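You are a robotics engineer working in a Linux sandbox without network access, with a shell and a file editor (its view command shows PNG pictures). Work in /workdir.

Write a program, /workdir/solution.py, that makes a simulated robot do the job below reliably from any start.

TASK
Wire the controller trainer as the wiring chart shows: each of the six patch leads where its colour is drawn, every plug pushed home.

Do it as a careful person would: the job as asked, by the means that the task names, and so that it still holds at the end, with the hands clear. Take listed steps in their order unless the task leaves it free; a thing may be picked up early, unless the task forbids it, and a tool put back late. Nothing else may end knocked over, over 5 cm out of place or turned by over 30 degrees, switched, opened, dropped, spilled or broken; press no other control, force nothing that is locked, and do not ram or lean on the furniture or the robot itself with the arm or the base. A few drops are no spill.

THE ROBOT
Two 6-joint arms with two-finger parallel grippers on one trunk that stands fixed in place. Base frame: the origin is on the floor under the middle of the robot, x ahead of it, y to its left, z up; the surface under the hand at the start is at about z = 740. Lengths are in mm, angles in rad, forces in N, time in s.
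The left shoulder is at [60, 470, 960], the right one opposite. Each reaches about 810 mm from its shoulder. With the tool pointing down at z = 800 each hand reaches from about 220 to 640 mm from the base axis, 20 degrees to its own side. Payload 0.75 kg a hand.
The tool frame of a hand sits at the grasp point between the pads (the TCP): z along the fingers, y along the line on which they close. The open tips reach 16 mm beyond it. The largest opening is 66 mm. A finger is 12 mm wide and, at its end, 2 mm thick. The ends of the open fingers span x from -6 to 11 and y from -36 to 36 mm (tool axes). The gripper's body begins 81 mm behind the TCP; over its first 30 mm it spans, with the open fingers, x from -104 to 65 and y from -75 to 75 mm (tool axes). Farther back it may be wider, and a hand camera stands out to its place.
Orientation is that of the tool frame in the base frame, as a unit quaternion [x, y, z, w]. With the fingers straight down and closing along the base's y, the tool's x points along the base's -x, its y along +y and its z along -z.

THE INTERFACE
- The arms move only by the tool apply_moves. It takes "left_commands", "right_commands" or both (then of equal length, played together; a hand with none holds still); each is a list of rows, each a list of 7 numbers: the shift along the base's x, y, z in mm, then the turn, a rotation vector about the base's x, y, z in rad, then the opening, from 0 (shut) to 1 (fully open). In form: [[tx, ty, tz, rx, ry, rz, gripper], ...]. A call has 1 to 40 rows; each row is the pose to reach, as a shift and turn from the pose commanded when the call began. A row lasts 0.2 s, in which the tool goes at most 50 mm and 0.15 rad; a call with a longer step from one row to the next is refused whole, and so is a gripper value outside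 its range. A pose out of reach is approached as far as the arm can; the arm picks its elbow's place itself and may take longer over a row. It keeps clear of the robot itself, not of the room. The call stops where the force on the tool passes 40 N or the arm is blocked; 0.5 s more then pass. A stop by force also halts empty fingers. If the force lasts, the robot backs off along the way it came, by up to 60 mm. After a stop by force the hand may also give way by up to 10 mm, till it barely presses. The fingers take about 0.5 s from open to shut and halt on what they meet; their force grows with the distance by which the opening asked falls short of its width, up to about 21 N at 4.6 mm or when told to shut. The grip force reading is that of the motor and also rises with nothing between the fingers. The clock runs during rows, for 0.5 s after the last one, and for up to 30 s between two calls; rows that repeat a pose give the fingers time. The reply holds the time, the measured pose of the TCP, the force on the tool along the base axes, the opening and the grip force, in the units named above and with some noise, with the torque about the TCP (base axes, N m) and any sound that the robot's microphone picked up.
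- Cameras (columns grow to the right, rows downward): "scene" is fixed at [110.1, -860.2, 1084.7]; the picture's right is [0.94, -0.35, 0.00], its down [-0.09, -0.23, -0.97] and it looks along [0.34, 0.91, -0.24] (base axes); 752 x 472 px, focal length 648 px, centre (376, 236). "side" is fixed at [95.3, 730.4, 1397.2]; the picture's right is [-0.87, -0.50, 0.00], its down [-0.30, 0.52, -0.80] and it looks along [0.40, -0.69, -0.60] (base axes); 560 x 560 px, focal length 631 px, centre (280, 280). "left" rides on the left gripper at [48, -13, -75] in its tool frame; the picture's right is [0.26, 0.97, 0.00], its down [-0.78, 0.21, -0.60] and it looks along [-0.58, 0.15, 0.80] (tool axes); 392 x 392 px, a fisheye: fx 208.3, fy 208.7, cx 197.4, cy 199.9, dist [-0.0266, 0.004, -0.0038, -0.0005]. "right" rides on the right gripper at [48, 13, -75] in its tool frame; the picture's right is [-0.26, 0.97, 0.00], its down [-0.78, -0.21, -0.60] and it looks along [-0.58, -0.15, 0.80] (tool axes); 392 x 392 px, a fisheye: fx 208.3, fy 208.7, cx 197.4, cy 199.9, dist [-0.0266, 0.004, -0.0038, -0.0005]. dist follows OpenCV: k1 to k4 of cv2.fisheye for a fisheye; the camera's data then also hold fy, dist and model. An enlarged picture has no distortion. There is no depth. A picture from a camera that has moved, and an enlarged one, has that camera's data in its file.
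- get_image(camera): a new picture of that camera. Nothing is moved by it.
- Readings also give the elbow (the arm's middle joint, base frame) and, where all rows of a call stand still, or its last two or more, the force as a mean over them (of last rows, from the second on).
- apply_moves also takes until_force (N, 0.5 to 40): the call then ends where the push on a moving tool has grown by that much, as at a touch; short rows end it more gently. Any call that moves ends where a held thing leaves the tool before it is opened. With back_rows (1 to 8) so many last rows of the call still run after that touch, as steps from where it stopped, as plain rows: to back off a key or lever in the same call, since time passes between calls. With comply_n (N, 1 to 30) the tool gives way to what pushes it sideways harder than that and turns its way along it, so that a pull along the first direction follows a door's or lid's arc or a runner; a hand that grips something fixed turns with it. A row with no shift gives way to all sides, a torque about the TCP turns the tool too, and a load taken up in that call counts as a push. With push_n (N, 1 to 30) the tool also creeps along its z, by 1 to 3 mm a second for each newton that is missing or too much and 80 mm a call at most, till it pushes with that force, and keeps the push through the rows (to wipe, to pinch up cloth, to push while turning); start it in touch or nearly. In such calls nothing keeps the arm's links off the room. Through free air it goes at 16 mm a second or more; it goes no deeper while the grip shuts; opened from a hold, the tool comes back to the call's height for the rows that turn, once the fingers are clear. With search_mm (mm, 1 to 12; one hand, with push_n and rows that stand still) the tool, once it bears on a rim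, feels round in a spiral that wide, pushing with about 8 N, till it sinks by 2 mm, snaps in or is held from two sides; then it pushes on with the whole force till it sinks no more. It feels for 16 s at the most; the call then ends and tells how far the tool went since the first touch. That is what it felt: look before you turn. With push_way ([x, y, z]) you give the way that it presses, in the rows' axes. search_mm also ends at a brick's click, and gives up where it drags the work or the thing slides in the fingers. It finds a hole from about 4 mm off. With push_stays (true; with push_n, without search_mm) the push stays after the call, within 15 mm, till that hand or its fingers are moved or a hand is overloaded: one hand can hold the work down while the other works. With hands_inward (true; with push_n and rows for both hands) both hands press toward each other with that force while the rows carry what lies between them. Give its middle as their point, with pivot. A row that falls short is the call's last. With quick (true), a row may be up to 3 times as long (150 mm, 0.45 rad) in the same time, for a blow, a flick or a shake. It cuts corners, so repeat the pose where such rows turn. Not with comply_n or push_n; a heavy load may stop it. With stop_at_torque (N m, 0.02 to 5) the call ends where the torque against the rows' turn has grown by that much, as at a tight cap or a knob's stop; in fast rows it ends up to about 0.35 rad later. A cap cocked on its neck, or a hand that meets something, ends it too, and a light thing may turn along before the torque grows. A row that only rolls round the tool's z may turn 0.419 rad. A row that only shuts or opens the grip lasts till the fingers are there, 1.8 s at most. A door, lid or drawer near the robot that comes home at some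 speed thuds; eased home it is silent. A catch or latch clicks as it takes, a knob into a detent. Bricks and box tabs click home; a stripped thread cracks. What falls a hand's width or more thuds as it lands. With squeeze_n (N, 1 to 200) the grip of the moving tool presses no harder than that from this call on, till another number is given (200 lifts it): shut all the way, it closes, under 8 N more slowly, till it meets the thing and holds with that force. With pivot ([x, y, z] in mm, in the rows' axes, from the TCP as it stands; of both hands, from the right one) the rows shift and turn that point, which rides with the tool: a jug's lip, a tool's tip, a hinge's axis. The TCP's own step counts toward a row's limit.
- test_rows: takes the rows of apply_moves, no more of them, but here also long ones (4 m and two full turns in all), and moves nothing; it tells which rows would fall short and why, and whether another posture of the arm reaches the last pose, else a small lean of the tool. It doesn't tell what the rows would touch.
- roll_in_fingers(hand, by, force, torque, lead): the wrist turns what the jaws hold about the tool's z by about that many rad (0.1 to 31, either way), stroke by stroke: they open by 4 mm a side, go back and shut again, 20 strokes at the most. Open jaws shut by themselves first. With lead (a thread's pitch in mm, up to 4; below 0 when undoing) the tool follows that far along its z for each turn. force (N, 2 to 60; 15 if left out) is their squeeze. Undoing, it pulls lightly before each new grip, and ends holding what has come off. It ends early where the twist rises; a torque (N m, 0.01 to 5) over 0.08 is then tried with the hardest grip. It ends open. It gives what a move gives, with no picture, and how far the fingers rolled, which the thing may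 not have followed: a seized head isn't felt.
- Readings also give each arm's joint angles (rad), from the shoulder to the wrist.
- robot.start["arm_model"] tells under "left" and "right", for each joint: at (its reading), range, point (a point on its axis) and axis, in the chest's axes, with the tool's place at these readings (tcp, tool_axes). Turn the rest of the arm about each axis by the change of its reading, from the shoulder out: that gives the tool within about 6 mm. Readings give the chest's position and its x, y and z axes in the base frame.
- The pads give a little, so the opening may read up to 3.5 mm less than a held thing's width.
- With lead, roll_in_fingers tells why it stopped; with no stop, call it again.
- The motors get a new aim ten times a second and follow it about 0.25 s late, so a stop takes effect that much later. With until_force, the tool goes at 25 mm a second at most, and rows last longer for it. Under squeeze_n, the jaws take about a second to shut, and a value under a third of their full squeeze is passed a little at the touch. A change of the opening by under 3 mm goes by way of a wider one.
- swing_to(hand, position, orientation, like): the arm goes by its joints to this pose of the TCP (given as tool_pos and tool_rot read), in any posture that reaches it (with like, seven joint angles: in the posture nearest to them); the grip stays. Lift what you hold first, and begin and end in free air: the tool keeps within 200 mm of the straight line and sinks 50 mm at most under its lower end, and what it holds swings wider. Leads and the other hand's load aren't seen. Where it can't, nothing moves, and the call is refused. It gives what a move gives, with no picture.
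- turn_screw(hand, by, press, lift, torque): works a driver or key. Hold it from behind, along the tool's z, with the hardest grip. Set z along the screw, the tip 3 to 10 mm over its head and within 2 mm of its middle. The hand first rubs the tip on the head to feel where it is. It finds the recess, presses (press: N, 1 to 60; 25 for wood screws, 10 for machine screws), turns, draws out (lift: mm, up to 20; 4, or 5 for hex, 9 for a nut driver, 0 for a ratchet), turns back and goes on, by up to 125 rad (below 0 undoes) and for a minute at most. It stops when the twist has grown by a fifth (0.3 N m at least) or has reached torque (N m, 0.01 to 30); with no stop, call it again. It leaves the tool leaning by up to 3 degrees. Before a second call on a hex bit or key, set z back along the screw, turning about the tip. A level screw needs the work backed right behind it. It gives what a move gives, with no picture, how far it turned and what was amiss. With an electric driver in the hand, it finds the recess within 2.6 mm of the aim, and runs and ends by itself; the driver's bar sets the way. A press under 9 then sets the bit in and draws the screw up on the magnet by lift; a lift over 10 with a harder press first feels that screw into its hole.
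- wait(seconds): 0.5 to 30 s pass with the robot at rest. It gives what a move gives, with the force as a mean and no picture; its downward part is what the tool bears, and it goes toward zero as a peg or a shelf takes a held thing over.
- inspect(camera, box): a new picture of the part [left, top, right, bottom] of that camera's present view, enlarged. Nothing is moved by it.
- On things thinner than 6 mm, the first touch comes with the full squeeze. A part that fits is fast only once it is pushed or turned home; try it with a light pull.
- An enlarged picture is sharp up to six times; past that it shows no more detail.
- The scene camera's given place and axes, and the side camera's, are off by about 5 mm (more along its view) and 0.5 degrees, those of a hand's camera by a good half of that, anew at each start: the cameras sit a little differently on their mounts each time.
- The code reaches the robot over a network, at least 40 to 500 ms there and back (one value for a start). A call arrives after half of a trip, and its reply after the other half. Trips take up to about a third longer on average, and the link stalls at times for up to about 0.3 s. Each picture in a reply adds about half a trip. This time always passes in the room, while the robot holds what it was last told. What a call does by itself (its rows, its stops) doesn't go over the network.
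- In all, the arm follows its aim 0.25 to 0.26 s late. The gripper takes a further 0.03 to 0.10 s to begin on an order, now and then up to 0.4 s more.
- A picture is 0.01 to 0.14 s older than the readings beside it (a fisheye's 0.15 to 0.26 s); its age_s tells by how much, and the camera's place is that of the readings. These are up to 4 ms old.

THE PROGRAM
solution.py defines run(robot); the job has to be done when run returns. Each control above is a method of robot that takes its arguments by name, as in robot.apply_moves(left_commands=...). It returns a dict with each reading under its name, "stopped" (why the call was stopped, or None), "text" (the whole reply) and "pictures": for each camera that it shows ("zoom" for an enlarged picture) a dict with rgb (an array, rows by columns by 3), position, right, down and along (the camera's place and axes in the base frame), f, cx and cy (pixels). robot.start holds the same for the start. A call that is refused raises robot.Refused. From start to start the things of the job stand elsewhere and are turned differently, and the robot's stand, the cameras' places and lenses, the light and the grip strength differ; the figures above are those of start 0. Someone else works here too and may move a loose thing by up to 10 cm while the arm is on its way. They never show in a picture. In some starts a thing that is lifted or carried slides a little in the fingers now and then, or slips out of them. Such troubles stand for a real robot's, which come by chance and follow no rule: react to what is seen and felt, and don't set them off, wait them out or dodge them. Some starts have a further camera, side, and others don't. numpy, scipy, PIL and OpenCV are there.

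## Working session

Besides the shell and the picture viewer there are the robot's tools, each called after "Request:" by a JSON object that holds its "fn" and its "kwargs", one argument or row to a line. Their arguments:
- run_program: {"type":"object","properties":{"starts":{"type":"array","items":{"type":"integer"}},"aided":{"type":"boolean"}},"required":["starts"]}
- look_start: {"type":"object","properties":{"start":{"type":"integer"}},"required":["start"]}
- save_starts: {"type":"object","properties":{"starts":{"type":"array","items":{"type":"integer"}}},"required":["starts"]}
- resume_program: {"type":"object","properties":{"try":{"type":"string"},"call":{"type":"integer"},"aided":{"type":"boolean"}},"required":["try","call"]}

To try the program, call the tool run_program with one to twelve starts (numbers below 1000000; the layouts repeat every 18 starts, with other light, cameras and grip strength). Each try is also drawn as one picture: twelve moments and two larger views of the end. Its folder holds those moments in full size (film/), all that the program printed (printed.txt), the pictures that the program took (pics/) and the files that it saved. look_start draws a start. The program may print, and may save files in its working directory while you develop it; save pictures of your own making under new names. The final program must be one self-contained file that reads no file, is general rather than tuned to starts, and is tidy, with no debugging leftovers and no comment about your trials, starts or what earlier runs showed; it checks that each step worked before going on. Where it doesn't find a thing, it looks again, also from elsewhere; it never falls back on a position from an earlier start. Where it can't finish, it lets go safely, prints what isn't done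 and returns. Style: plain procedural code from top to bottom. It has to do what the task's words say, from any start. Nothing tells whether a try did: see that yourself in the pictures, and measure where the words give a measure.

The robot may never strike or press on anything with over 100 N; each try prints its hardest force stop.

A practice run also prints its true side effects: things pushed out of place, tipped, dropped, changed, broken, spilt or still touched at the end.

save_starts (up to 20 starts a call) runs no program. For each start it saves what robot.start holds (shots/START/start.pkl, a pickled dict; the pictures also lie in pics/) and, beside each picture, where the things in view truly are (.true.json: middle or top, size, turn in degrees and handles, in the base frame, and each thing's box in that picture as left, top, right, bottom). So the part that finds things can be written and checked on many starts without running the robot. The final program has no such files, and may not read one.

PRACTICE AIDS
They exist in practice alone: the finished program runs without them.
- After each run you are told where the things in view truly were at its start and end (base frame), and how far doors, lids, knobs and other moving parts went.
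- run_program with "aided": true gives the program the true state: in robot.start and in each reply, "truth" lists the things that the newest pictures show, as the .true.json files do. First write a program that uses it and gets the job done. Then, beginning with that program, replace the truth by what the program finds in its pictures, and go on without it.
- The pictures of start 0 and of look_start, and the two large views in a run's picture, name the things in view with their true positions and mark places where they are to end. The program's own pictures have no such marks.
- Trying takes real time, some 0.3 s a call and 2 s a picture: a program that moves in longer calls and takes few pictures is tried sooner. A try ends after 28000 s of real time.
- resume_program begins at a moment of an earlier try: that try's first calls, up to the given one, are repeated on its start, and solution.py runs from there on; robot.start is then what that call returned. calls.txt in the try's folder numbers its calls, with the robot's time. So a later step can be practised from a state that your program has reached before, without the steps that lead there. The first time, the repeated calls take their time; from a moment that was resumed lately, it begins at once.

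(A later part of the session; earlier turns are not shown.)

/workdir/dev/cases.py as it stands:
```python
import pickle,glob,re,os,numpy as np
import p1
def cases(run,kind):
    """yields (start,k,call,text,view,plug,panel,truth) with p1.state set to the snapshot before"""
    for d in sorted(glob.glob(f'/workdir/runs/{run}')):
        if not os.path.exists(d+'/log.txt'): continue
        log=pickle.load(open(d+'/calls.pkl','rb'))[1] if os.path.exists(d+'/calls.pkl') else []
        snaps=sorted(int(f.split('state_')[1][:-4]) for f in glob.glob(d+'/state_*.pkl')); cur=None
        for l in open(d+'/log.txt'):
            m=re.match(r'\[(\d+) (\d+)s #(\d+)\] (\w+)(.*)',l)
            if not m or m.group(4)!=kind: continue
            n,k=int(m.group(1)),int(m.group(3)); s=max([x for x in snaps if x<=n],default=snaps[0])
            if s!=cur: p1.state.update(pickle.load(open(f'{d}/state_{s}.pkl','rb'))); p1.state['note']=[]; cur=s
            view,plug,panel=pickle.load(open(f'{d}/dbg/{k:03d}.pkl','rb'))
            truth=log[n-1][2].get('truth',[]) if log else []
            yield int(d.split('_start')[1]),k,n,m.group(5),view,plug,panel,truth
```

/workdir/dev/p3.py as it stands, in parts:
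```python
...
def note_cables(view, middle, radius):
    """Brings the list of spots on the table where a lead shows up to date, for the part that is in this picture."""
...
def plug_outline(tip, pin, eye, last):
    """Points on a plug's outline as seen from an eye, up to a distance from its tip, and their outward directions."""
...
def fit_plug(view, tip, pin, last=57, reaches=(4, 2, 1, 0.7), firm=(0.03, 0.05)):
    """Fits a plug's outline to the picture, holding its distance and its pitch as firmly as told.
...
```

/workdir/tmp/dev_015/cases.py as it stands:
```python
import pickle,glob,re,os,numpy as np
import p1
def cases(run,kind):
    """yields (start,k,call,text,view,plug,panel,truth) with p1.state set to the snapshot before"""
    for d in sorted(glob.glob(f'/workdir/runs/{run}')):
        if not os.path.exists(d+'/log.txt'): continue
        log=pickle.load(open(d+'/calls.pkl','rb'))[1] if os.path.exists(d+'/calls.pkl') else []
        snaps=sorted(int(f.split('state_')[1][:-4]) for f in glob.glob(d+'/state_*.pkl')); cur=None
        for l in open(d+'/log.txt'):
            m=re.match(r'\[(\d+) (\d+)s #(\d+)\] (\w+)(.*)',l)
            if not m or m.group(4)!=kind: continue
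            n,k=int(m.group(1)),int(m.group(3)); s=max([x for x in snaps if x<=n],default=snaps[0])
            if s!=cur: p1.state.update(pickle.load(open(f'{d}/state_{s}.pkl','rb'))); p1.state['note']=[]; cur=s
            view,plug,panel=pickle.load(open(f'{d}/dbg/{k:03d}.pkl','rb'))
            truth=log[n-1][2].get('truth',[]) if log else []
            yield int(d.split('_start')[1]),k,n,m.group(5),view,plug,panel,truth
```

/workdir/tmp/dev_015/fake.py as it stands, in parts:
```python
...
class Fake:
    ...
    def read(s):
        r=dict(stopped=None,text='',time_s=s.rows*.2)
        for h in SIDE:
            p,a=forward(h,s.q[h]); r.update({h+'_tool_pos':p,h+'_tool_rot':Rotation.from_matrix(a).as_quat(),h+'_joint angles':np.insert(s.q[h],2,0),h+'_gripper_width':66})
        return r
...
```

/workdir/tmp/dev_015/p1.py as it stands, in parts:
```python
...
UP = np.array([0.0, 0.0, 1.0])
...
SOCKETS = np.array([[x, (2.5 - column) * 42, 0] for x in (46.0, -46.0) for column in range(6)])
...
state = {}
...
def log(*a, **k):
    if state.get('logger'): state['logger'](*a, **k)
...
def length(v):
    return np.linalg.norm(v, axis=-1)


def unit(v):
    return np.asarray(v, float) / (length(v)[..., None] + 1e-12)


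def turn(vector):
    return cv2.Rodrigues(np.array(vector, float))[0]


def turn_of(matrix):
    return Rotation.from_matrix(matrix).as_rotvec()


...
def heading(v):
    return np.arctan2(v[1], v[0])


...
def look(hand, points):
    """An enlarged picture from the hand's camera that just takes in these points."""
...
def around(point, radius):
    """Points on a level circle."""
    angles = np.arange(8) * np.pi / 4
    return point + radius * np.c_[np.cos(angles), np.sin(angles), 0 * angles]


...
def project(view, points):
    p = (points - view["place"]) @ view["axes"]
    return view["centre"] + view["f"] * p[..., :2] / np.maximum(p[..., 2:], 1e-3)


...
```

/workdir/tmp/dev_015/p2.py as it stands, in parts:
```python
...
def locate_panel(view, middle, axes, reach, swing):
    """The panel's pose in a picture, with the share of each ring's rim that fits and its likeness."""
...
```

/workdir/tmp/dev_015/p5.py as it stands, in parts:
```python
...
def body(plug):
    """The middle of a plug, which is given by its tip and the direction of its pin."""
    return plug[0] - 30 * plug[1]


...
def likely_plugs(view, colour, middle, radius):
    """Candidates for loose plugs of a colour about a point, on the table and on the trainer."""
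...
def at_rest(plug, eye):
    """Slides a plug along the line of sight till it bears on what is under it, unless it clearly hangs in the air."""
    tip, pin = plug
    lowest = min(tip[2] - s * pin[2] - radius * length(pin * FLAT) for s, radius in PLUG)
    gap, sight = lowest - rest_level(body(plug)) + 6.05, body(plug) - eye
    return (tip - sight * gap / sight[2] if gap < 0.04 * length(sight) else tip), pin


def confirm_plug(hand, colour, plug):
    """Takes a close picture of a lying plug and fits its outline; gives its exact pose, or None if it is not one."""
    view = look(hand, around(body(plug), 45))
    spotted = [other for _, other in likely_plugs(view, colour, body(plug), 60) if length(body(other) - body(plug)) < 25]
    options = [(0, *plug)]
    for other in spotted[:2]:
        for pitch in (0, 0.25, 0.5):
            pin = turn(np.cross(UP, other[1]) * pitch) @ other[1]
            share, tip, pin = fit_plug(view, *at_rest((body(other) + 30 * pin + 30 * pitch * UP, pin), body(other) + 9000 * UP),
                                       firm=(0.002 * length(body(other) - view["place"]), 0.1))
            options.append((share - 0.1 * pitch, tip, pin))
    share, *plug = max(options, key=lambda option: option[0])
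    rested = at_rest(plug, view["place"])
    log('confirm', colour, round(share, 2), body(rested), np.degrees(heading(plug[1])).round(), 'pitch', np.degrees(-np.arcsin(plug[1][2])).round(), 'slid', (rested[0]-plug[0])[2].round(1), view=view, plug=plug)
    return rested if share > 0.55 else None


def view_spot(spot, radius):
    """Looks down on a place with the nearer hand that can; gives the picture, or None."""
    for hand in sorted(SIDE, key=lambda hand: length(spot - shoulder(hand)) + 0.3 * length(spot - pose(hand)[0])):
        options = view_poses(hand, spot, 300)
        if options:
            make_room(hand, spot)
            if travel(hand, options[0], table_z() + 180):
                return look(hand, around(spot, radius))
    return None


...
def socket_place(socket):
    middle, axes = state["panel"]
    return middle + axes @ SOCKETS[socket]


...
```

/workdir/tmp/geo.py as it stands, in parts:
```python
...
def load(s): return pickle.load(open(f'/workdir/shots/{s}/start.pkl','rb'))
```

View /workdir/tmp/a.png

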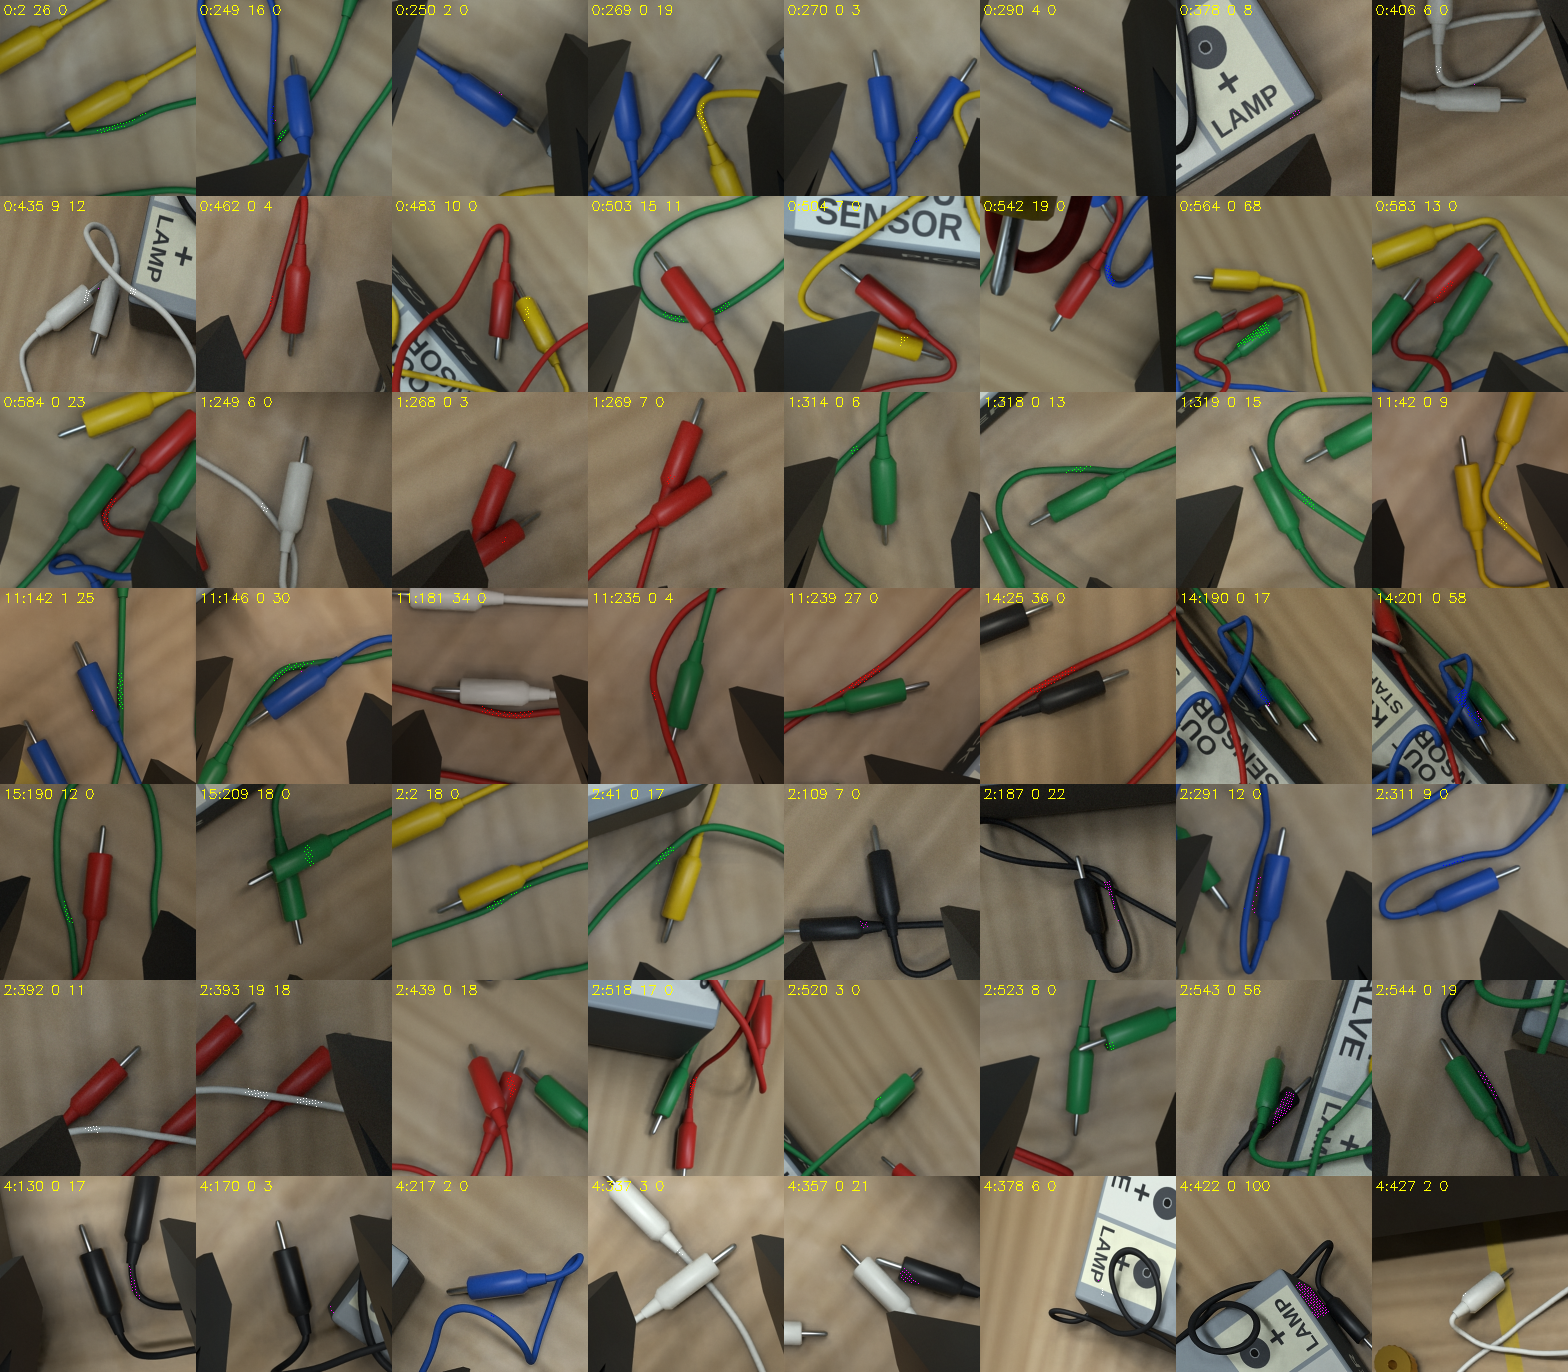

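```bash
cd /workdir/dev; python - <<'E'
s=open('p5.py').read()
old=s[s.index('def confirm_plug'):s.index('def view_spot')]
new='''def confirm_plug(hand, colour, plug, known=False):
    """Takes a close picture of a loose plug and fits its outline; gives its exact pose, or None if it is not one."""
    view = look(hand, around(body(plug), 45))
    eye = view["place"]
    firm = 0.002 * length(body(plug) - eye), 0.1
    options = [fit_plug(view, *plug, firm=firm) if known else (0, *plug)]
    spotted = [other for _, other in likely_plugs(view, colour, body(plug), 60)
               if length(np.cross(body(other) - body(plug), unit(body(plug) - eye))) < 22]
    for way, other, lean in itertools.product((1, -1), spotted[:2], (0, 0.25, 0.5, 0.8, 1.1)):
        if lean <= 0.5 and way > 0 or max(option[0] for option in options) < 0.75:
            pin = turn(unit(np.cross(way * other[1], body(other) - eye)) * lean) @ (way * other[1])
            share, tip, pin = fit_plug(view, *at_rest((body(other) + 30 * pin, pin), eye), firm=firm)
            options.append((share - 0.1 * abs(pin[2]), tip, pin))
    share, *plug = max(options, key=lambda option: option[0])
    rested = at_rest(plug, eye)
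    if share > 0.55:
        note_cables(view, body(rested), 40)
    log('confirm', colour, round(share, 2), body(rested), np.degrees(heading(plug[1])).round(), 'pitch', np.degrees(-np.arcsin(plug[1][2])).round(), 'slid', (rested[0]-plug[0])[2].round(1), view=view, plug=plug)
    return rested if share > 0.55 else None


'''
s=s.replace(old,new); open('p5.py','w').write(s)
E
cat > m5.py <<'E'
import p5,sys,pickle,time
from p6 import *
from cases import cases
rows=[];seen=set(); t0=time.time()
for s,k,n,text,view,plug,panel,truth in cases(sys.argv[1],'confirm'):
    c=text.split()[0]; share=float(text.split()[1]); d=length(body(plug)-view['place'])
    key=(s,c,d>200,*(body(plug)[:2]//15),share>.55)
    if key in seen: continue
    seen.add(key); state['cables']=np.zeros((1,3)); got={}
    p5.look=lambda h,p:view; state['logger']=lambda *a,**kw: got.update(share=a[2],plug=kw['plug'])
    r=confirm_plug(view['hand'],c,tuple(plug),known=d<200); p=at_rest(got['plug'],view['place'])
    T=[t for t in truth if t['name']==c+' plug']; t=min(T,key=lambda t:length(np.array(t['centre'])-body(p))) if T else None
    rows.append(dict(s=s,k=k,c=c,old=share,new=got['share'],d=d,plug=p,oldplug=plug,t=t,seated=any(length(np.array(t['centre'])-socket_place(x))<40 for x in range(12)) and t['tilt']<10 if t else False))
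pickle.dump(rows,open(f'/workdir/tmp/rows{sys.argv[2]}.pkl','wb')); print(len(rows),time.time()-t0)
E
(python m5.py '015_start1*' a & python m5.py '015_start[0247]' b; wait)
cat > m6.py <<'E'
import pickle,sys
from p6 import *
np.set_printoptions(precision=0,suppress=True)
rows=pickle.load(open('/workdir/tmp/rowsa.pkl','rb'))+pickle.load(open('/workdir/tmp/rowsb.pkl','rb'))
E=[];out={'fp':[],'miss':[],'bad':[],'white':[]}
for r in rows:
    p=r['plug']; t=r['t']; tag=f"{r['s']}:{r['k']}"
    if r['c']=='white':
        if (r['new']>.55)!=(r['old']>.55) or .55<r['new']<.7: out['white'].append(f"{tag}({r['old']}>{r['new']})")
        continue
    e=np.array(t['centre'])-(p[0]-28.5*p[1]) if t else np.ones(3)*99
    if r['new']>.55:
        if length(e)>20: out['fp'].append(f"{tag}{r['c'][:3]}({r['old']}>{r['new']})")
        else:
            pe=abs(np.degrees(np.arcsin(p[1][2])))-abs(90-t['tilt']); E.append([*e,pe,r['d']>200,t['tilt']<70])
            if length(e)>9 or abs(pe)>12: out['bad'].append(f"{tag}({r['new']} e{length(e):.0f} p{pe:.0f} t{t['tilt']})")
    elif length(e[:2])<25 and not r['seated']: out['miss'].append(f"{tag}{r['c'][:3]}({r['old']}>{r['new']} t{t['tilt']})")
E=np.array(E); print(len(E),'pitched',E[:,5].sum())
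for k,v in out.items(): print(k,len(v),' '.join(v))
E
python m6.py
```

```text
280 28.726370334625244
509 54.947004079818726
499 pitched 23.0
fp 1 14:53blu(0.48>0.57)
miss 19 1:335gre(0.39>0.47 t90) 15:77blu(0.32>0.35 t71) 15:148red(0.51>0.53 t90) 15:150red(0.28>0.5 t90) 15:151red(0.53>0.5 t90) 0:534red(0.28>0.3 t71) 0:538red(0.43>0.38 t90) 0:563red(0.0>0 t92) 0:613gre(0.6>0.53 t90) 2:173bla(0.54>0.52 t96) 2:182bla(0.47>0.49 t96) 2:188bla(0.25>0.48 t96) 4:174bla(0.0>0.11 t90) 4:289blu(0.0>0 t90) 4:435red(0.0>0 t90) 4:436red(0.0>0 t90) 7:201blu(0.14>0.31 t69) 7:452gre(0.18>0.46 t84) 7:514gre(0.42>0.35 t90)
bad 26 1:139(0.74 e11 p8 t87) 14:188(0.7 e19 p13 t90) 15:45(0.79 e9 p0 t90) 15:212(0.86 e15 p-4 t98) 15:213(0.73 e9 p14 t90) 0:117(0.6 e5 p-46 t0) 0:459(0.67 e10 p28 t90) 2:177(0.58 e8 p17 t96) 2:393(0.68 e12 p6 t90) 2:416(0.73 e8 p24 t90) 2:545(0.6 e4 p-13 t75) 4:431(0.6 e15 p3 t90) 4:434(0.56 e13 p12 t90) 7:3(0.99 e10 p1 t90) 7:182(1.0 e9 p0 t90) 7:203(0.93 e9 p-1 t69) 7:213(0.91 e9 p1 t69) 7:270(0.57 e15 p32 t89) 7:397(0.87 e9 p2 t90) 7:400(0.98 e9 p1 t90) 7:401(0.97 e10 p0 t90) 7:411(0.87 e9 p8 t90) 7:423(0.61 e11 p3 t90) 7:429(0.78 e13 p2 t70) 7:451(0.62 e12 p4 t84) 7:455(0.6 e12 p0 t84)
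white 17 1:187(0.27>0.56) 1:200(0.58>0.55) 11:180(0.54>0.59) 0:378(0.58>0.56) 0:379(0.38>0.68) 0:454(0.58>0.66) 2:372(0.59>0.57) 2:373(0.36>0.61) 4:311(0.0>0.95) 4:313(0.57>0.57) 4:333(0.51>0.63) 4:384(0.56>0.59) 7:275(0.66>0.69) 7:276(0.53>0.78) 7:279(0.59>0.69) 7:325(0.51>0.93) 7:346(0.59>0.62)
```

```bash
cd /workdir/dev; cat > m7.py <<'E'
import pickle,sys
from p6 import *
rows={f"{r['s']}:{r['k']}":r for r in pickle.load(open('/workdir/tmp/rowsa.pkl','rb'))+pickle.load(open('/workdir/tmp/rowsb.pkl','rb'))}
ims=[]
for a in sys.argv[2:]:
    r=rows[a]; view=pickle.load(open(f"/workdir/runs/{sys.argv[1]}_start{r['s']}/dbg/{r['k']:03d}.pkl",'rb'))[0]
    im=cv2.resize(view['rgb'][...,::-1],(196,196),interpolation=cv2.INTER_AREA)
    for p in project(view,plug_outline(*r['plug'],view['place'],57)[0][::2]): cv2.circle(im,tuple(np.clip(p/2,-999,999).astype(int)),0,(255,0,255),-1)
    cv2.putText(im,f"{a} {r['c'][:3]} {r['new']} p{-np.degrees(np.arcsin(r['plug'][1][2])):.0f}",(3,14),0,.45,(0,255,255),1); ims.append(im)
while len(ims)%8: ims.append(ims[0]*0)
cv2.imwrite('/workdir/tmp/a.png',np.vstack([np.hstack(ims[i:i+8]) for i in range(0,len(ims),8)]))
E
python m7.py 015 14:53 1:335 15:77 15:148 15:150 15:151 0:534 0:538 0:563 0:613 2:173 2:188 4:174 4:289 4:435 7:201 7:452 7:514 14:188 15:212 0:459 2:393 2:416 4:431 7:270 7:3 7:182 7:400 1:187 11:180 0:378 0:379 0:454 2:372 2:373 4:311 4:313 4:333 4:384 7:275 7:276 7:279 7:325 7:346
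```

```text
(no output)
```

View /workdir/tmp/a.png

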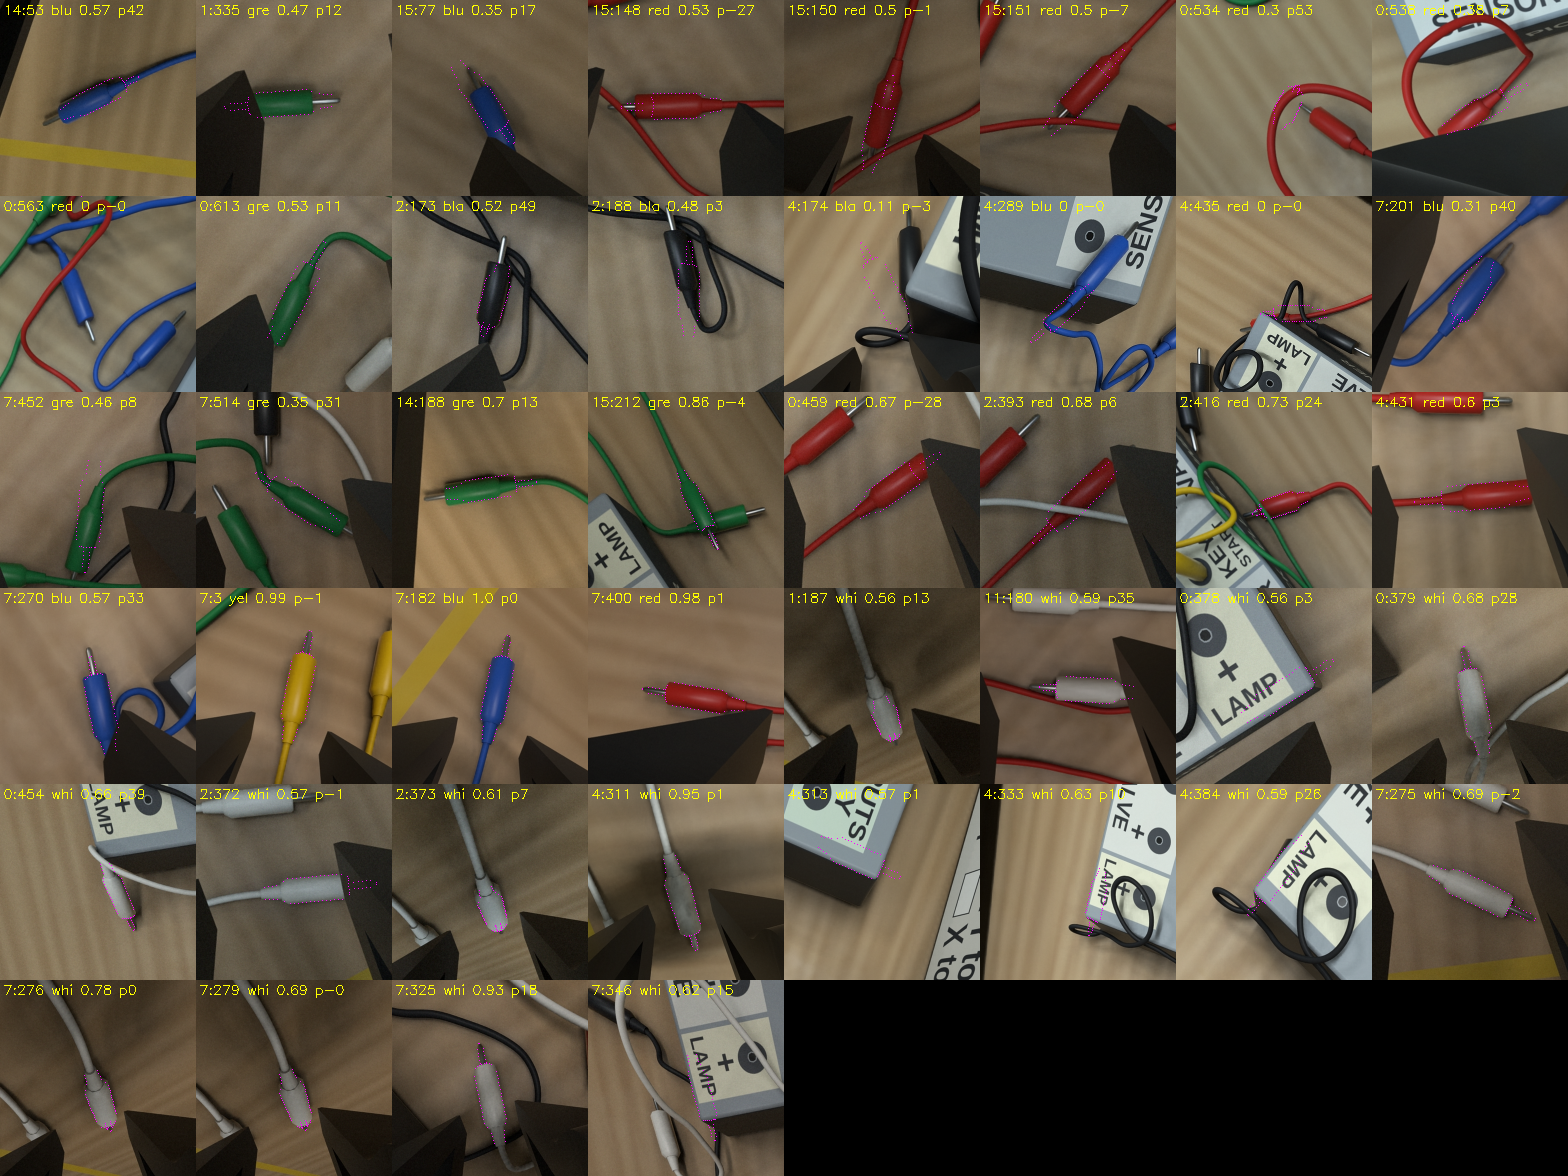

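```bash
cd /workdir/dev; python - <<'E'
s=open('p5.py').read()
old=s[s.index('    for way, other, lean in itertools.product((1, -1)'):s.index('    share, *plug = max(options')]
new='''    guesses = (1, 0, 0), (1, 0.25, 0), (1, 0.5, 0), (1, 0, 9), (1, 0, -9), (1, 0.8, 0), (1, 1.1, 0), (-1, 0, 0), (-1, 0.7, 0)
    for other, (way, lean, slide) in itertools.product(spotted[:2], guesses):
        if max(option[0] for option in options) < 0.9:
            pin = turn(unit(np.cross(way * other[1], body(other) - eye)) * lean) @ (way * other[1])
            share, tip, pin = fit_plug(view, *at_rest((body(other) + (30 + slide) * pin, pin), eye), firm=firm)
            options.append((share - 0.1 * abs(pin[2]), tip, pin))
'''
s=s.replace(old,new)
s=s.replace('''    if share > 0.55:
        note_cables''','''    if share > 0.65:
        note_cables''').replace("return rested if share > 0.55 else None","return rested if share > 0.65 else None")
open('p5.py','w').write(s)
E
(python m5.py '015_start1*' a & python m5.py '015_start[0247]' b; wait); sed -i "s/r\['new'\]>.55/r['new']>.65/g" m6.py; python m6.py; grep -h final ../runs/015_start{15,11,1,14}/log.txt | cut -c1-40 | tr '\n' ' '
```

```text
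280 28.06624460220337
509 54.95000886917114
498 pitched 22.0
fp 0 
miss 20 14:53blu(0.48>0.61 t90) 15:148red(0.51>0.61 t90) 0:534red(0.28>0.3 t71) 0:538red(0.43>0.38 t90) 0:563red(0.0>0 t92) 2:173bla(0.54>0.52 t96) 2:182bla(0.47>0.59 t96) 2:188bla(0.25>0.48 t96) 2:393red(0.6>0.65 t90) 2:545gre(0.49>0.6 t75) 4:174bla(0.0>0.11 t90) 4:215blu(0.32>0.6 t77) 4:289blu(0.0>0 t90) 4:431red(0.6>0.6 t90) 4:435red(0.0>0 t90) 4:436red(0.0>0 t90) 7:201blu(0.14>0.31 t69) 7:452gre(0.18>0.55 t84) 7:455gre(0.59>0.65 t84) 7:514gre(0.42>0.59 t90)
bad 17 1:139(0.74 e11 p8 t87) 14:188(0.7 e19 p5 t90) 15:45(0.79 e9 p0 t90) 15:212(0.86 e15 p-4 t98) 15:213(0.73 e9 p14 t90) 0:459(0.67 e10 p28 t90) 2:416(0.73 e8 p24 t90) 7:3(0.99 e10 p1 t90) 7:182(0.99 e9 p0 t90) 7:203(0.93 e9 p-1 t69) 7:213(0.91 e9 p1 t69) 7:271(0.83 e9 p9 t89) 7:397(0.87 e9 p2 t90) 7:400(0.98 e9 p1 t90) 7:401(0.97 e10 p0 t90) 7:411(0.87 e9 p8 t90) 7:429(0.78 e13 p2 t70)
white 19 1:187(0.27>0.63) 1:200(0.58>0.55) 11:180(0.54>0.63) 11:197(0.47>0.86) 15:101(0.37>0.7) 0:350(0.25>0.81) 0:378(0.58>0.58) 0:379(0.38>0.68) 0:430(0.49>0.68) 0:454(0.58>0.66) 2:372(0.59>0.57) 2:373(0.36>0.65) 4:311(0.0>0.95) 4:313(0.57>0.57) 4:333(0.51>0.63) 4:384(0.56>0.59) 7:276(0.53>0.78) 7:325(0.51>0.93) 7:346(0.59>0.62)
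[880 1788s #241] final NOTE joint path [882 1791s #242] final [884 1797s #243] final [887 1806s #244] final [889 1810s #245] final [891 1815s #246] final [958 1852s #265] final [960 1854s #266] final [962 1859s #267] final [965 1867s #268] final [967 1870s #269] final [969 1876s #270] final [1334 2535s #393] final NOTE joint path [1336 2538s #394] final [1338 2544s #395] final [1341 2553s #396] final [1343 2556s #397] final [1345 2562s #398] final [1078 2006s #243] final NOTE joint path [1080 2009s #244] final [1082 2013s #245] final [1085 2021s #246] final [1087 2026s #247] final 
```

```bash
cd /workdir/dev; cat > m8.py <<'E'
from p6 import *
from cases import cases
import time
np.set_printoptions(precision=1,suppress=True,linewidth=200)
ims=[]
for s,k,n,text,view,plug,panel,truth in cases('015_*','final'):
    t=time.time(); m,a,sh,al=locate_panel(view,*state['panel'],40,0.12)
    print(s,k,len(state['seated']),m-state['panel'][0],np.degrees(turn_of(a@state['panel'][1].T)),round(sh.sum(),1),(sh>.4).sum(),round(al,2),round(time.time()-t,1))
    if s in(15,11):
        im=view['rgb'][...,::-1].copy()
        for p in project(view,np.vstack([m+around(q,9)@a.T for q in SOCKETS])): cv2.circle(im,tuple(np.clip(p,-999,999).astype(int)),1,(255,0,255),-1)
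        ims.append(im)
cv2.imwrite('/workdir/tmp/a.png',np.vstack([np.hstack(ims[i:i+4]) for i in range(0,len(ims),4)]))
E
python m8.py
```

```text
0 692 0 [-10.   -9.4   0.1] [-0.3 -0.4 -4.2] 2.3 3 0.69 0.1
0 693 0 [-10.8  -9.2  -0.2] [-0.1 -0.3 -4.3] 6.7 7 0.87 0.1
0 694 0 [-10.2  -8.8   0.4] [ 0.6 -0.  -4.3] 7.3 9 0.81 0.1
0 695 0 [-10.5  -9.2  -0.4] [-0.3 -0.2 -4.5] 6.7 7 0.84 0.1
0 696 0 [-10.6  -9.3  -0.9] [-0.3 -0.3 -4.6] 8.9 11 0.81 0.1
0 697 0 [-9.9 -9.2 -0. ] [-0.3 -0.3 -4.4] 7.0 9 0.78 0.1
1 393 11 [-1.9  0.3  0. ] [-0.2 -0.7  0. ] 2.4 4 0.5 0.1
1 394 11 [-3.   1.3  0. ] [-0.5 -0.1 -0.2] 4.1 6 0.5 0.1
1 395 11 [-1.9  0.3 -0.2] [ 0.1 -0.4  0.3] 4.3 6 0.51 0.1
1 396 11 [-2.   0.5  0.8] [-0.1 -0.8 -0. ] 3.2 3 0.71 0.1
1 397 11 [-2.2  0.   0.4] [-0.1 -0.8  0. ] 4.7 6 0.59 0.1
1 398 11 [-1.3  0.5  0.1] [-0.9 -0.8 -0.1] 4.5 6 0.53 0.1
11 265 10 [-1.3 -0.5 -0.7] [ 0.1 -0.2  0.5] 4.6 5 0.56 0.1
11 266 10 [-0.8 -0.1 -0.8] [ 0.1 -0.3  0.7] 6.2 9 0.44 0.1
11 267 10 [-0.9 -0.3 -0.8] [0.3 0.1 0.5] 4.7 7 0.53 0.1
11 268 10 [-0.4 -0.2  0.3] [ 0.5 -0.6  0.5] 2.7 3 0.57 0.1
11 269 10 [ 0.1 -0.6  0.3] [ 0.4 -0.9  0.5] 5.1 8 0.51 0.1
11 270 10 [1.6 0.  1.3] [-0.1  0.1  0.3] 3.8 5 0.5 0.1
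14 243 8 [ 2.6 -4.1  0.4] [ 0.3 -0.4  0.1] 5.1 7 0.62 0.1
14 244 8 [ 3.4 -4.5  0.3] [ 0.1 -0.6  0.1] 5.8 9 0.51 0.1
14 245 8 [ 2.6 -5.1  0.5] [ 0.6 -0.6 -0.1] 4.8 7 0.54 0.1
14 246 8 [ 3.7 -5.2  0.2] [ 0.5 -0.4 -0.3] 5.6 8 0.54 0.1
14 247 8 [ 3.1 -4.3  0.1] [-0.  -0.1 -0.4] 5.5 9 0.49 0.1
15 241 12 [-3.2  2.5  1.2] [-0.  -0.6  2.1] 2.3 3 0.53 0.1
15 242 12 [-4.6  3.   0.2] [ 0.  -0.3  1.8] 4.8 6 0.43 0.1
15 243 12 [-3.4  2.5 -0.3] [ 0.5 -0.2  2.1] 4.3 7 0.53 0.1
15 244 12 [-3.5  0.5  1.8] [0.2 0.6 1.8] 2.3 3 0.58 0.1
15 245 12 [-3.1  1.5  0.9] [0.7 0.3 1.8] 3.7 4 0.48 0.1
15 246 12 [-3.   1.9  1.1] [-0.2  0.4  1.7] 4.9 7 0.46 0.1
2 578 2 [-10.6  -5.6   0.3] [-0.1 -0.  -2.9] 5.6 9 0.77 0.1
2 579 2 [-10.4  -5.9   0.2] [-0.2 -0.2 -2.9] 7.5 9 0.89 0.1
2 580 2 [-11.   -5.9   0.1] [ 0.1 -0.1 -3.1] 6.7 8 0.87 0.1
2 581 2 [-10.7  -6.3   0. ] [ 0.1 -0.1 -3. ] 6.1 8 0.79 0.1
2 582 2 [-10.4  -5.7   0.3] [ 0.4 -0.3 -3. ] 6.5 9 0.76 0.1
2 583 2 [-10.7  -5.5   0.2] [-0.2 -0.1 -3. ] 8.1 10 0.83 0.1
4 486 2 [-3.3 12.9  0.1] [-0.1  0.1 -8.9] 6.2 8 0.86 0.1
4 487 2 [-2.5 11.8 -0.2] [ 0.1  0.2 -9.1] 5.8 7 0.78 0.1
4 488 2 [-2.9 12.5  0.2] [ 0.3  0.4 -9.2] 6.3 7 0.79 0.1
4 489 2 [-2.6 13.   0. ] [-0.3  0.3 -9.1] 8.4 10 0.83 0.1
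7 535 4 [-6.5 -9.7 -0.4] [ 0.7 -0.9 -3.5] 2.8 4 0.67 0.1
7 536 4 [-6.9 -9.7 -1.1] [ 0.2 -0.7 -3.6] 5.9 7 0.7 0.1
7 537 4 [ -6.3 -10.2  -0.4] [ 0.6  0.1 -3.8] 8.2 9 0.9 0.1
7 538 4 [ -6.2 -10.7  -0.5] [ 0.2 -0.  -3.9] 5.4 6 0.81 0.1
7 539 4 [ -5.6 -10.6  -0.4] [ 0.2 -0.2 -4. ] 8.8 11 0.78 0.1
7 540 4 [ -5.8 -10.8  -0.3] [ 0.1  0.1 -3.9] 6.6 9 0.79 0.1
```

View /workdir/tmp/a.png

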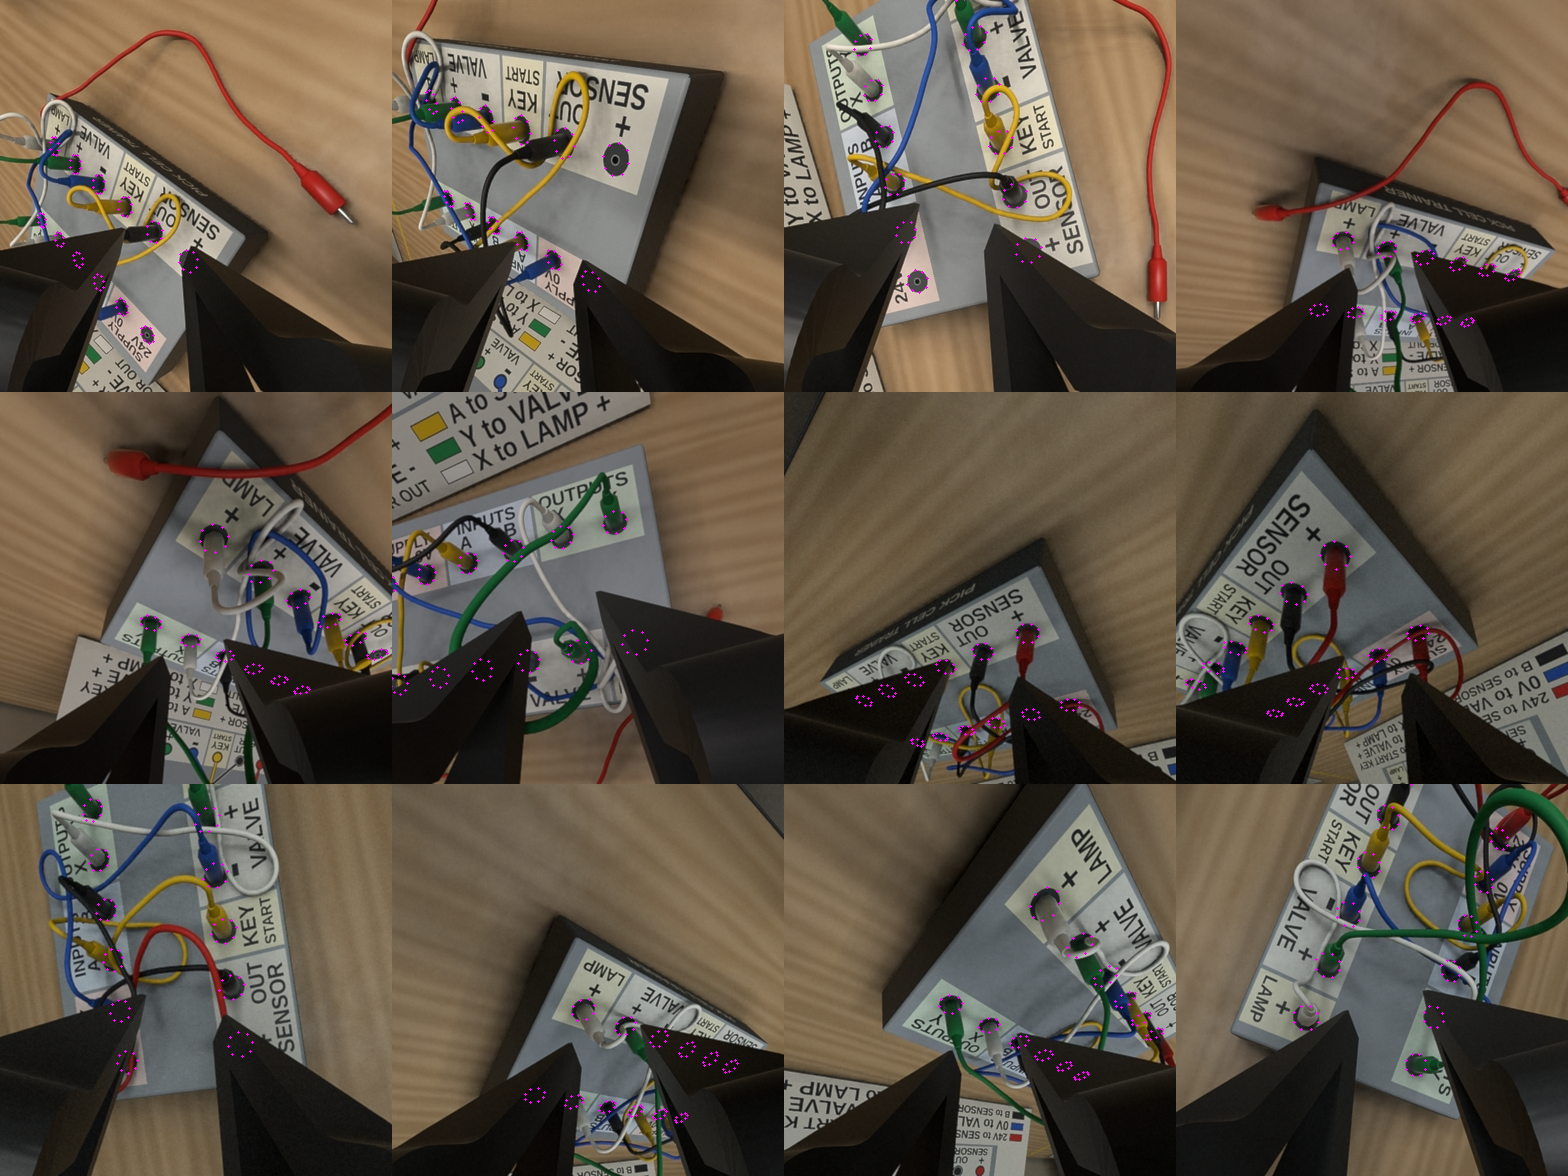

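```bash
cd /workdir/dev; cat > m9.py <<'E'
from p6 import *
from cases import cases
np.set_printoptions(precision=1,suppress=True,linewidth=200)
def proud(view,point):
    sight=unit(point+15*UP-view['place']); up=UP-sight*sight[2]
    o=[fit_plug(view,point+(h-13.5)*UP,-UP,reaches=(2,1,0.7),firm=(2,2)) for h in (0,3,6,9)]
    share,tip,pin=max(o,key=lambda o:o[0])
    return share,(tip-30*pin-point-16.5*UP)@up/(up@up),length(up)
for s,k,n,text,view,plug,panel,truth in cases('015_start1*','final'):
    m,a,sh,al=locate_panel(view,*state['panel'],40,0.12); out=[]
    for so in range(12):
        r=proud(view,m+a@SOCKETS[so])
        if r[0]>.3 and r[2]>.45: out.append(f"{so}{'' if so in state['seated'] else 'E'}:{r[1]:.1f}({r[0]:.1f})")
    print(s,k,' '.join(out))
import pickle,glob
for f in sorted(glob.glob('/workdir/runs/015*/calls.pkl')):
    log=pickle.load(open(f,'rb'))[1]
    for i,(n,kw,r) in enumerate(log):
        if 'pop' in str(r.get('heard')):
            Z=lambda j:{t['name'][:3]+str(round(t['centre'][1],-1)):t['centre'][2] for t in log[j][2].get('truth',[]) if 'plug' in t['name'] and t['centre'][2]>795 and t['tilt']<20}
            print(f.split('/')[-2],i+1,r['heard'],str(r['stopped'])[:60],Z(i-1),Z(min(i+2,len(log)-1)))
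E
python m9.py | cut -c1-330
```

```text
1 393 0:-1.3(0.4) 2:2.5(0.7) 3:-1.6(0.7) 4:-2.0(0.6) 6:-0.3(0.7) 7:0.5(0.8)
1 394 0:-0.2(0.7) 1:-0.6(0.7) 2:8.8(0.8) 6:-0.6(0.8) 7:0.7(0.8) 8:0.6(0.7) 9:-2.2(0.7) 10E:6.7(0.4)
1 395 2:-0.6(0.6) 3:2.1(0.5) 4:-0.8(0.7) 5:0.1(0.6) 9:-0.9(0.5) 10E:2.0(0.4)
1 396 2:-1.5(0.6) 3:-1.2(0.7) 6:5.0(0.6) 7:2.1(0.6) 8:-2.4(0.5) 10E:3.7(0.4) 11:0.1(0.6)
1 397 3:-1.1(0.6) 4:6.3(0.5) 5:3.7(0.8) 6:3.2(0.5) 7:6.1(0.8) 8:1.7(0.6) 9:-0.5(0.7) 10E:1.3(0.4) 11:-0.2(0.7)
1 398 0:-0.2(0.7) 1:4.9(0.7) 2:0.1(0.7) 3:-1.1(0.6) 7:10.1(0.8) 8:0.1(0.4)
11 265 0E:9.9(0.4) 1:-1.3(0.3) 4:-1.8(0.4) 5:5.5(0.7) 7:-0.1(0.7) 8:0.1(0.8) 9:-1.7(0.6) 10:-2.0(0.6) 11:0.3(0.6)
11 266 1:-1.6(0.7) 2:-2.1(0.6) 3:3.0(0.7) 4:-1.8(0.7) 5:-1.2(0.7) 6E:9.5(0.3) 7:-0.8(0.8) 8:-0.3(0.7) 9:6.3(0.7) 10:3.4(0.6) 11:8.4(0.5)
11 267 2:1.2(0.6) 3:0.7(0.5) 4:-0.4(0.8) 5:-0.9(0.8) 9:3.0(0.8) 10:2.0(0.6)
11 268 2:-1.4(0.5) 3:-0.7(0.7) 6E:-2.1(0.4) 7:2.1(0.4) 8:-1.8(0.4) 9:3.4(0.3) 10:-0.3(0.7) 11:0.5(0.7)
11 269 3:-1.2(0.6) 4:3.2(0.5) 5:-0.6(0.8) 6E:5.0(0.4) 7:0.4(0.8) 8:-0.4(0.9) 9:-0.0(0.7) 10:1.1(0.7) 11:-0.2(0.7)
11 270 1:2.9(0.7) 2:1.6(0.8) 3:0.7(0.7) 4:10.0(0.3) 5:2.4(0.4) 6E:0.2(0.4)
14 243 0:-1.2(0.7) 1:-1.9(0.7) 5:0.6(0.5) 7:5.0(0.6) 8:0.5(0.7) 9E:8.6(0.5) 10E:8.1(0.5) 11E:-1.5(0.5)
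14 244 0:-1.0(0.4) 1:-1.3(0.7) 2:-2.3(0.4) 3:-0.6(0.8) 4:-2.2(0.6) 5:-1.0(0.7) 6E:8.4(0.3) 7:3.5(0.6) 8:0.9(0.8) 9E:7.4(0.5) 10E:7.1(0.5) 11E:-1.7(0.4)
14 245 2:-0.5(0.7) 3:0.8(0.5) 4:-0.4(0.6) 5:0.2(0.7) 8:3.6(0.7) 9E:5.2(0.4) 10E:9.3(0.4)
14 246 3:-1.1(0.7) 4:9.0(0.5) 5:-0.3(0.6) 6E:-1.7(0.5) 7:-1.3(0.7) 8:-2.4(0.7) 9E:9.1(0.4) 10E:1.8(0.5) 11E:3.2(0.3)
14 247 0:-0.2(0.7) 1:2.9(0.7) 2:-0.0(0.8) 3:2.3(0.6) 7:-0.4(0.5) 8:-2.7(0.5)
15 241 0:0.5(0.4) 2:-1.2(0.8) 3:8.5(0.7) 6:-0.2(0.7) 7:-0.2(0.7)
15 242 0:0.3(0.7) 1:5.7(0.8) 2:-1.3(0.7) 6:-0.2(0.7) 7:-0.2(0.6) 8:0.2(0.8) 9:-2.0(0.7) 10:7.3(0.7) 11:0.3(0.4)
15 243 1:3.9(0.4) 2:9.1(0.6) 3:0.7(0.4) 4:-0.0(0.7) 5:-1.0(0.6) 9:1.5(0.5) 10:-0.0(0.7)
15 244 2:0.3(0.8) 3:-1.0(0.6) 10:1.0(0.7) 11:0.1(0.7)
15 245 4:0.4(0.7) 5:-0.5(0.7) 6:-0.8(0.6) 7:-0.8(0.5) 8:2.6(0.5) 9:0.4(0.7) 10:-0.1(0.7) 11:-0.5(0.7)
15 246 0:-1.0(0.7) 1:-0.7(0.7) 2:-0.5(0.7) 3:6.4(0.7) 7:-0.2(0.7) 8:-0.2(0.7) 9:-1.0(0.6)
015_start14 282 pop None {'blu-30.0': 805.0, 'bla-30.0': 805.0, 'bla-110.0': 805.0, 'yel-70.0': 805.0} {'blu-30.0': 805.0, 'bla-30.0': 805.0, 'bla-120.0': 805.0, 'yel-80.0': 805.0}
```

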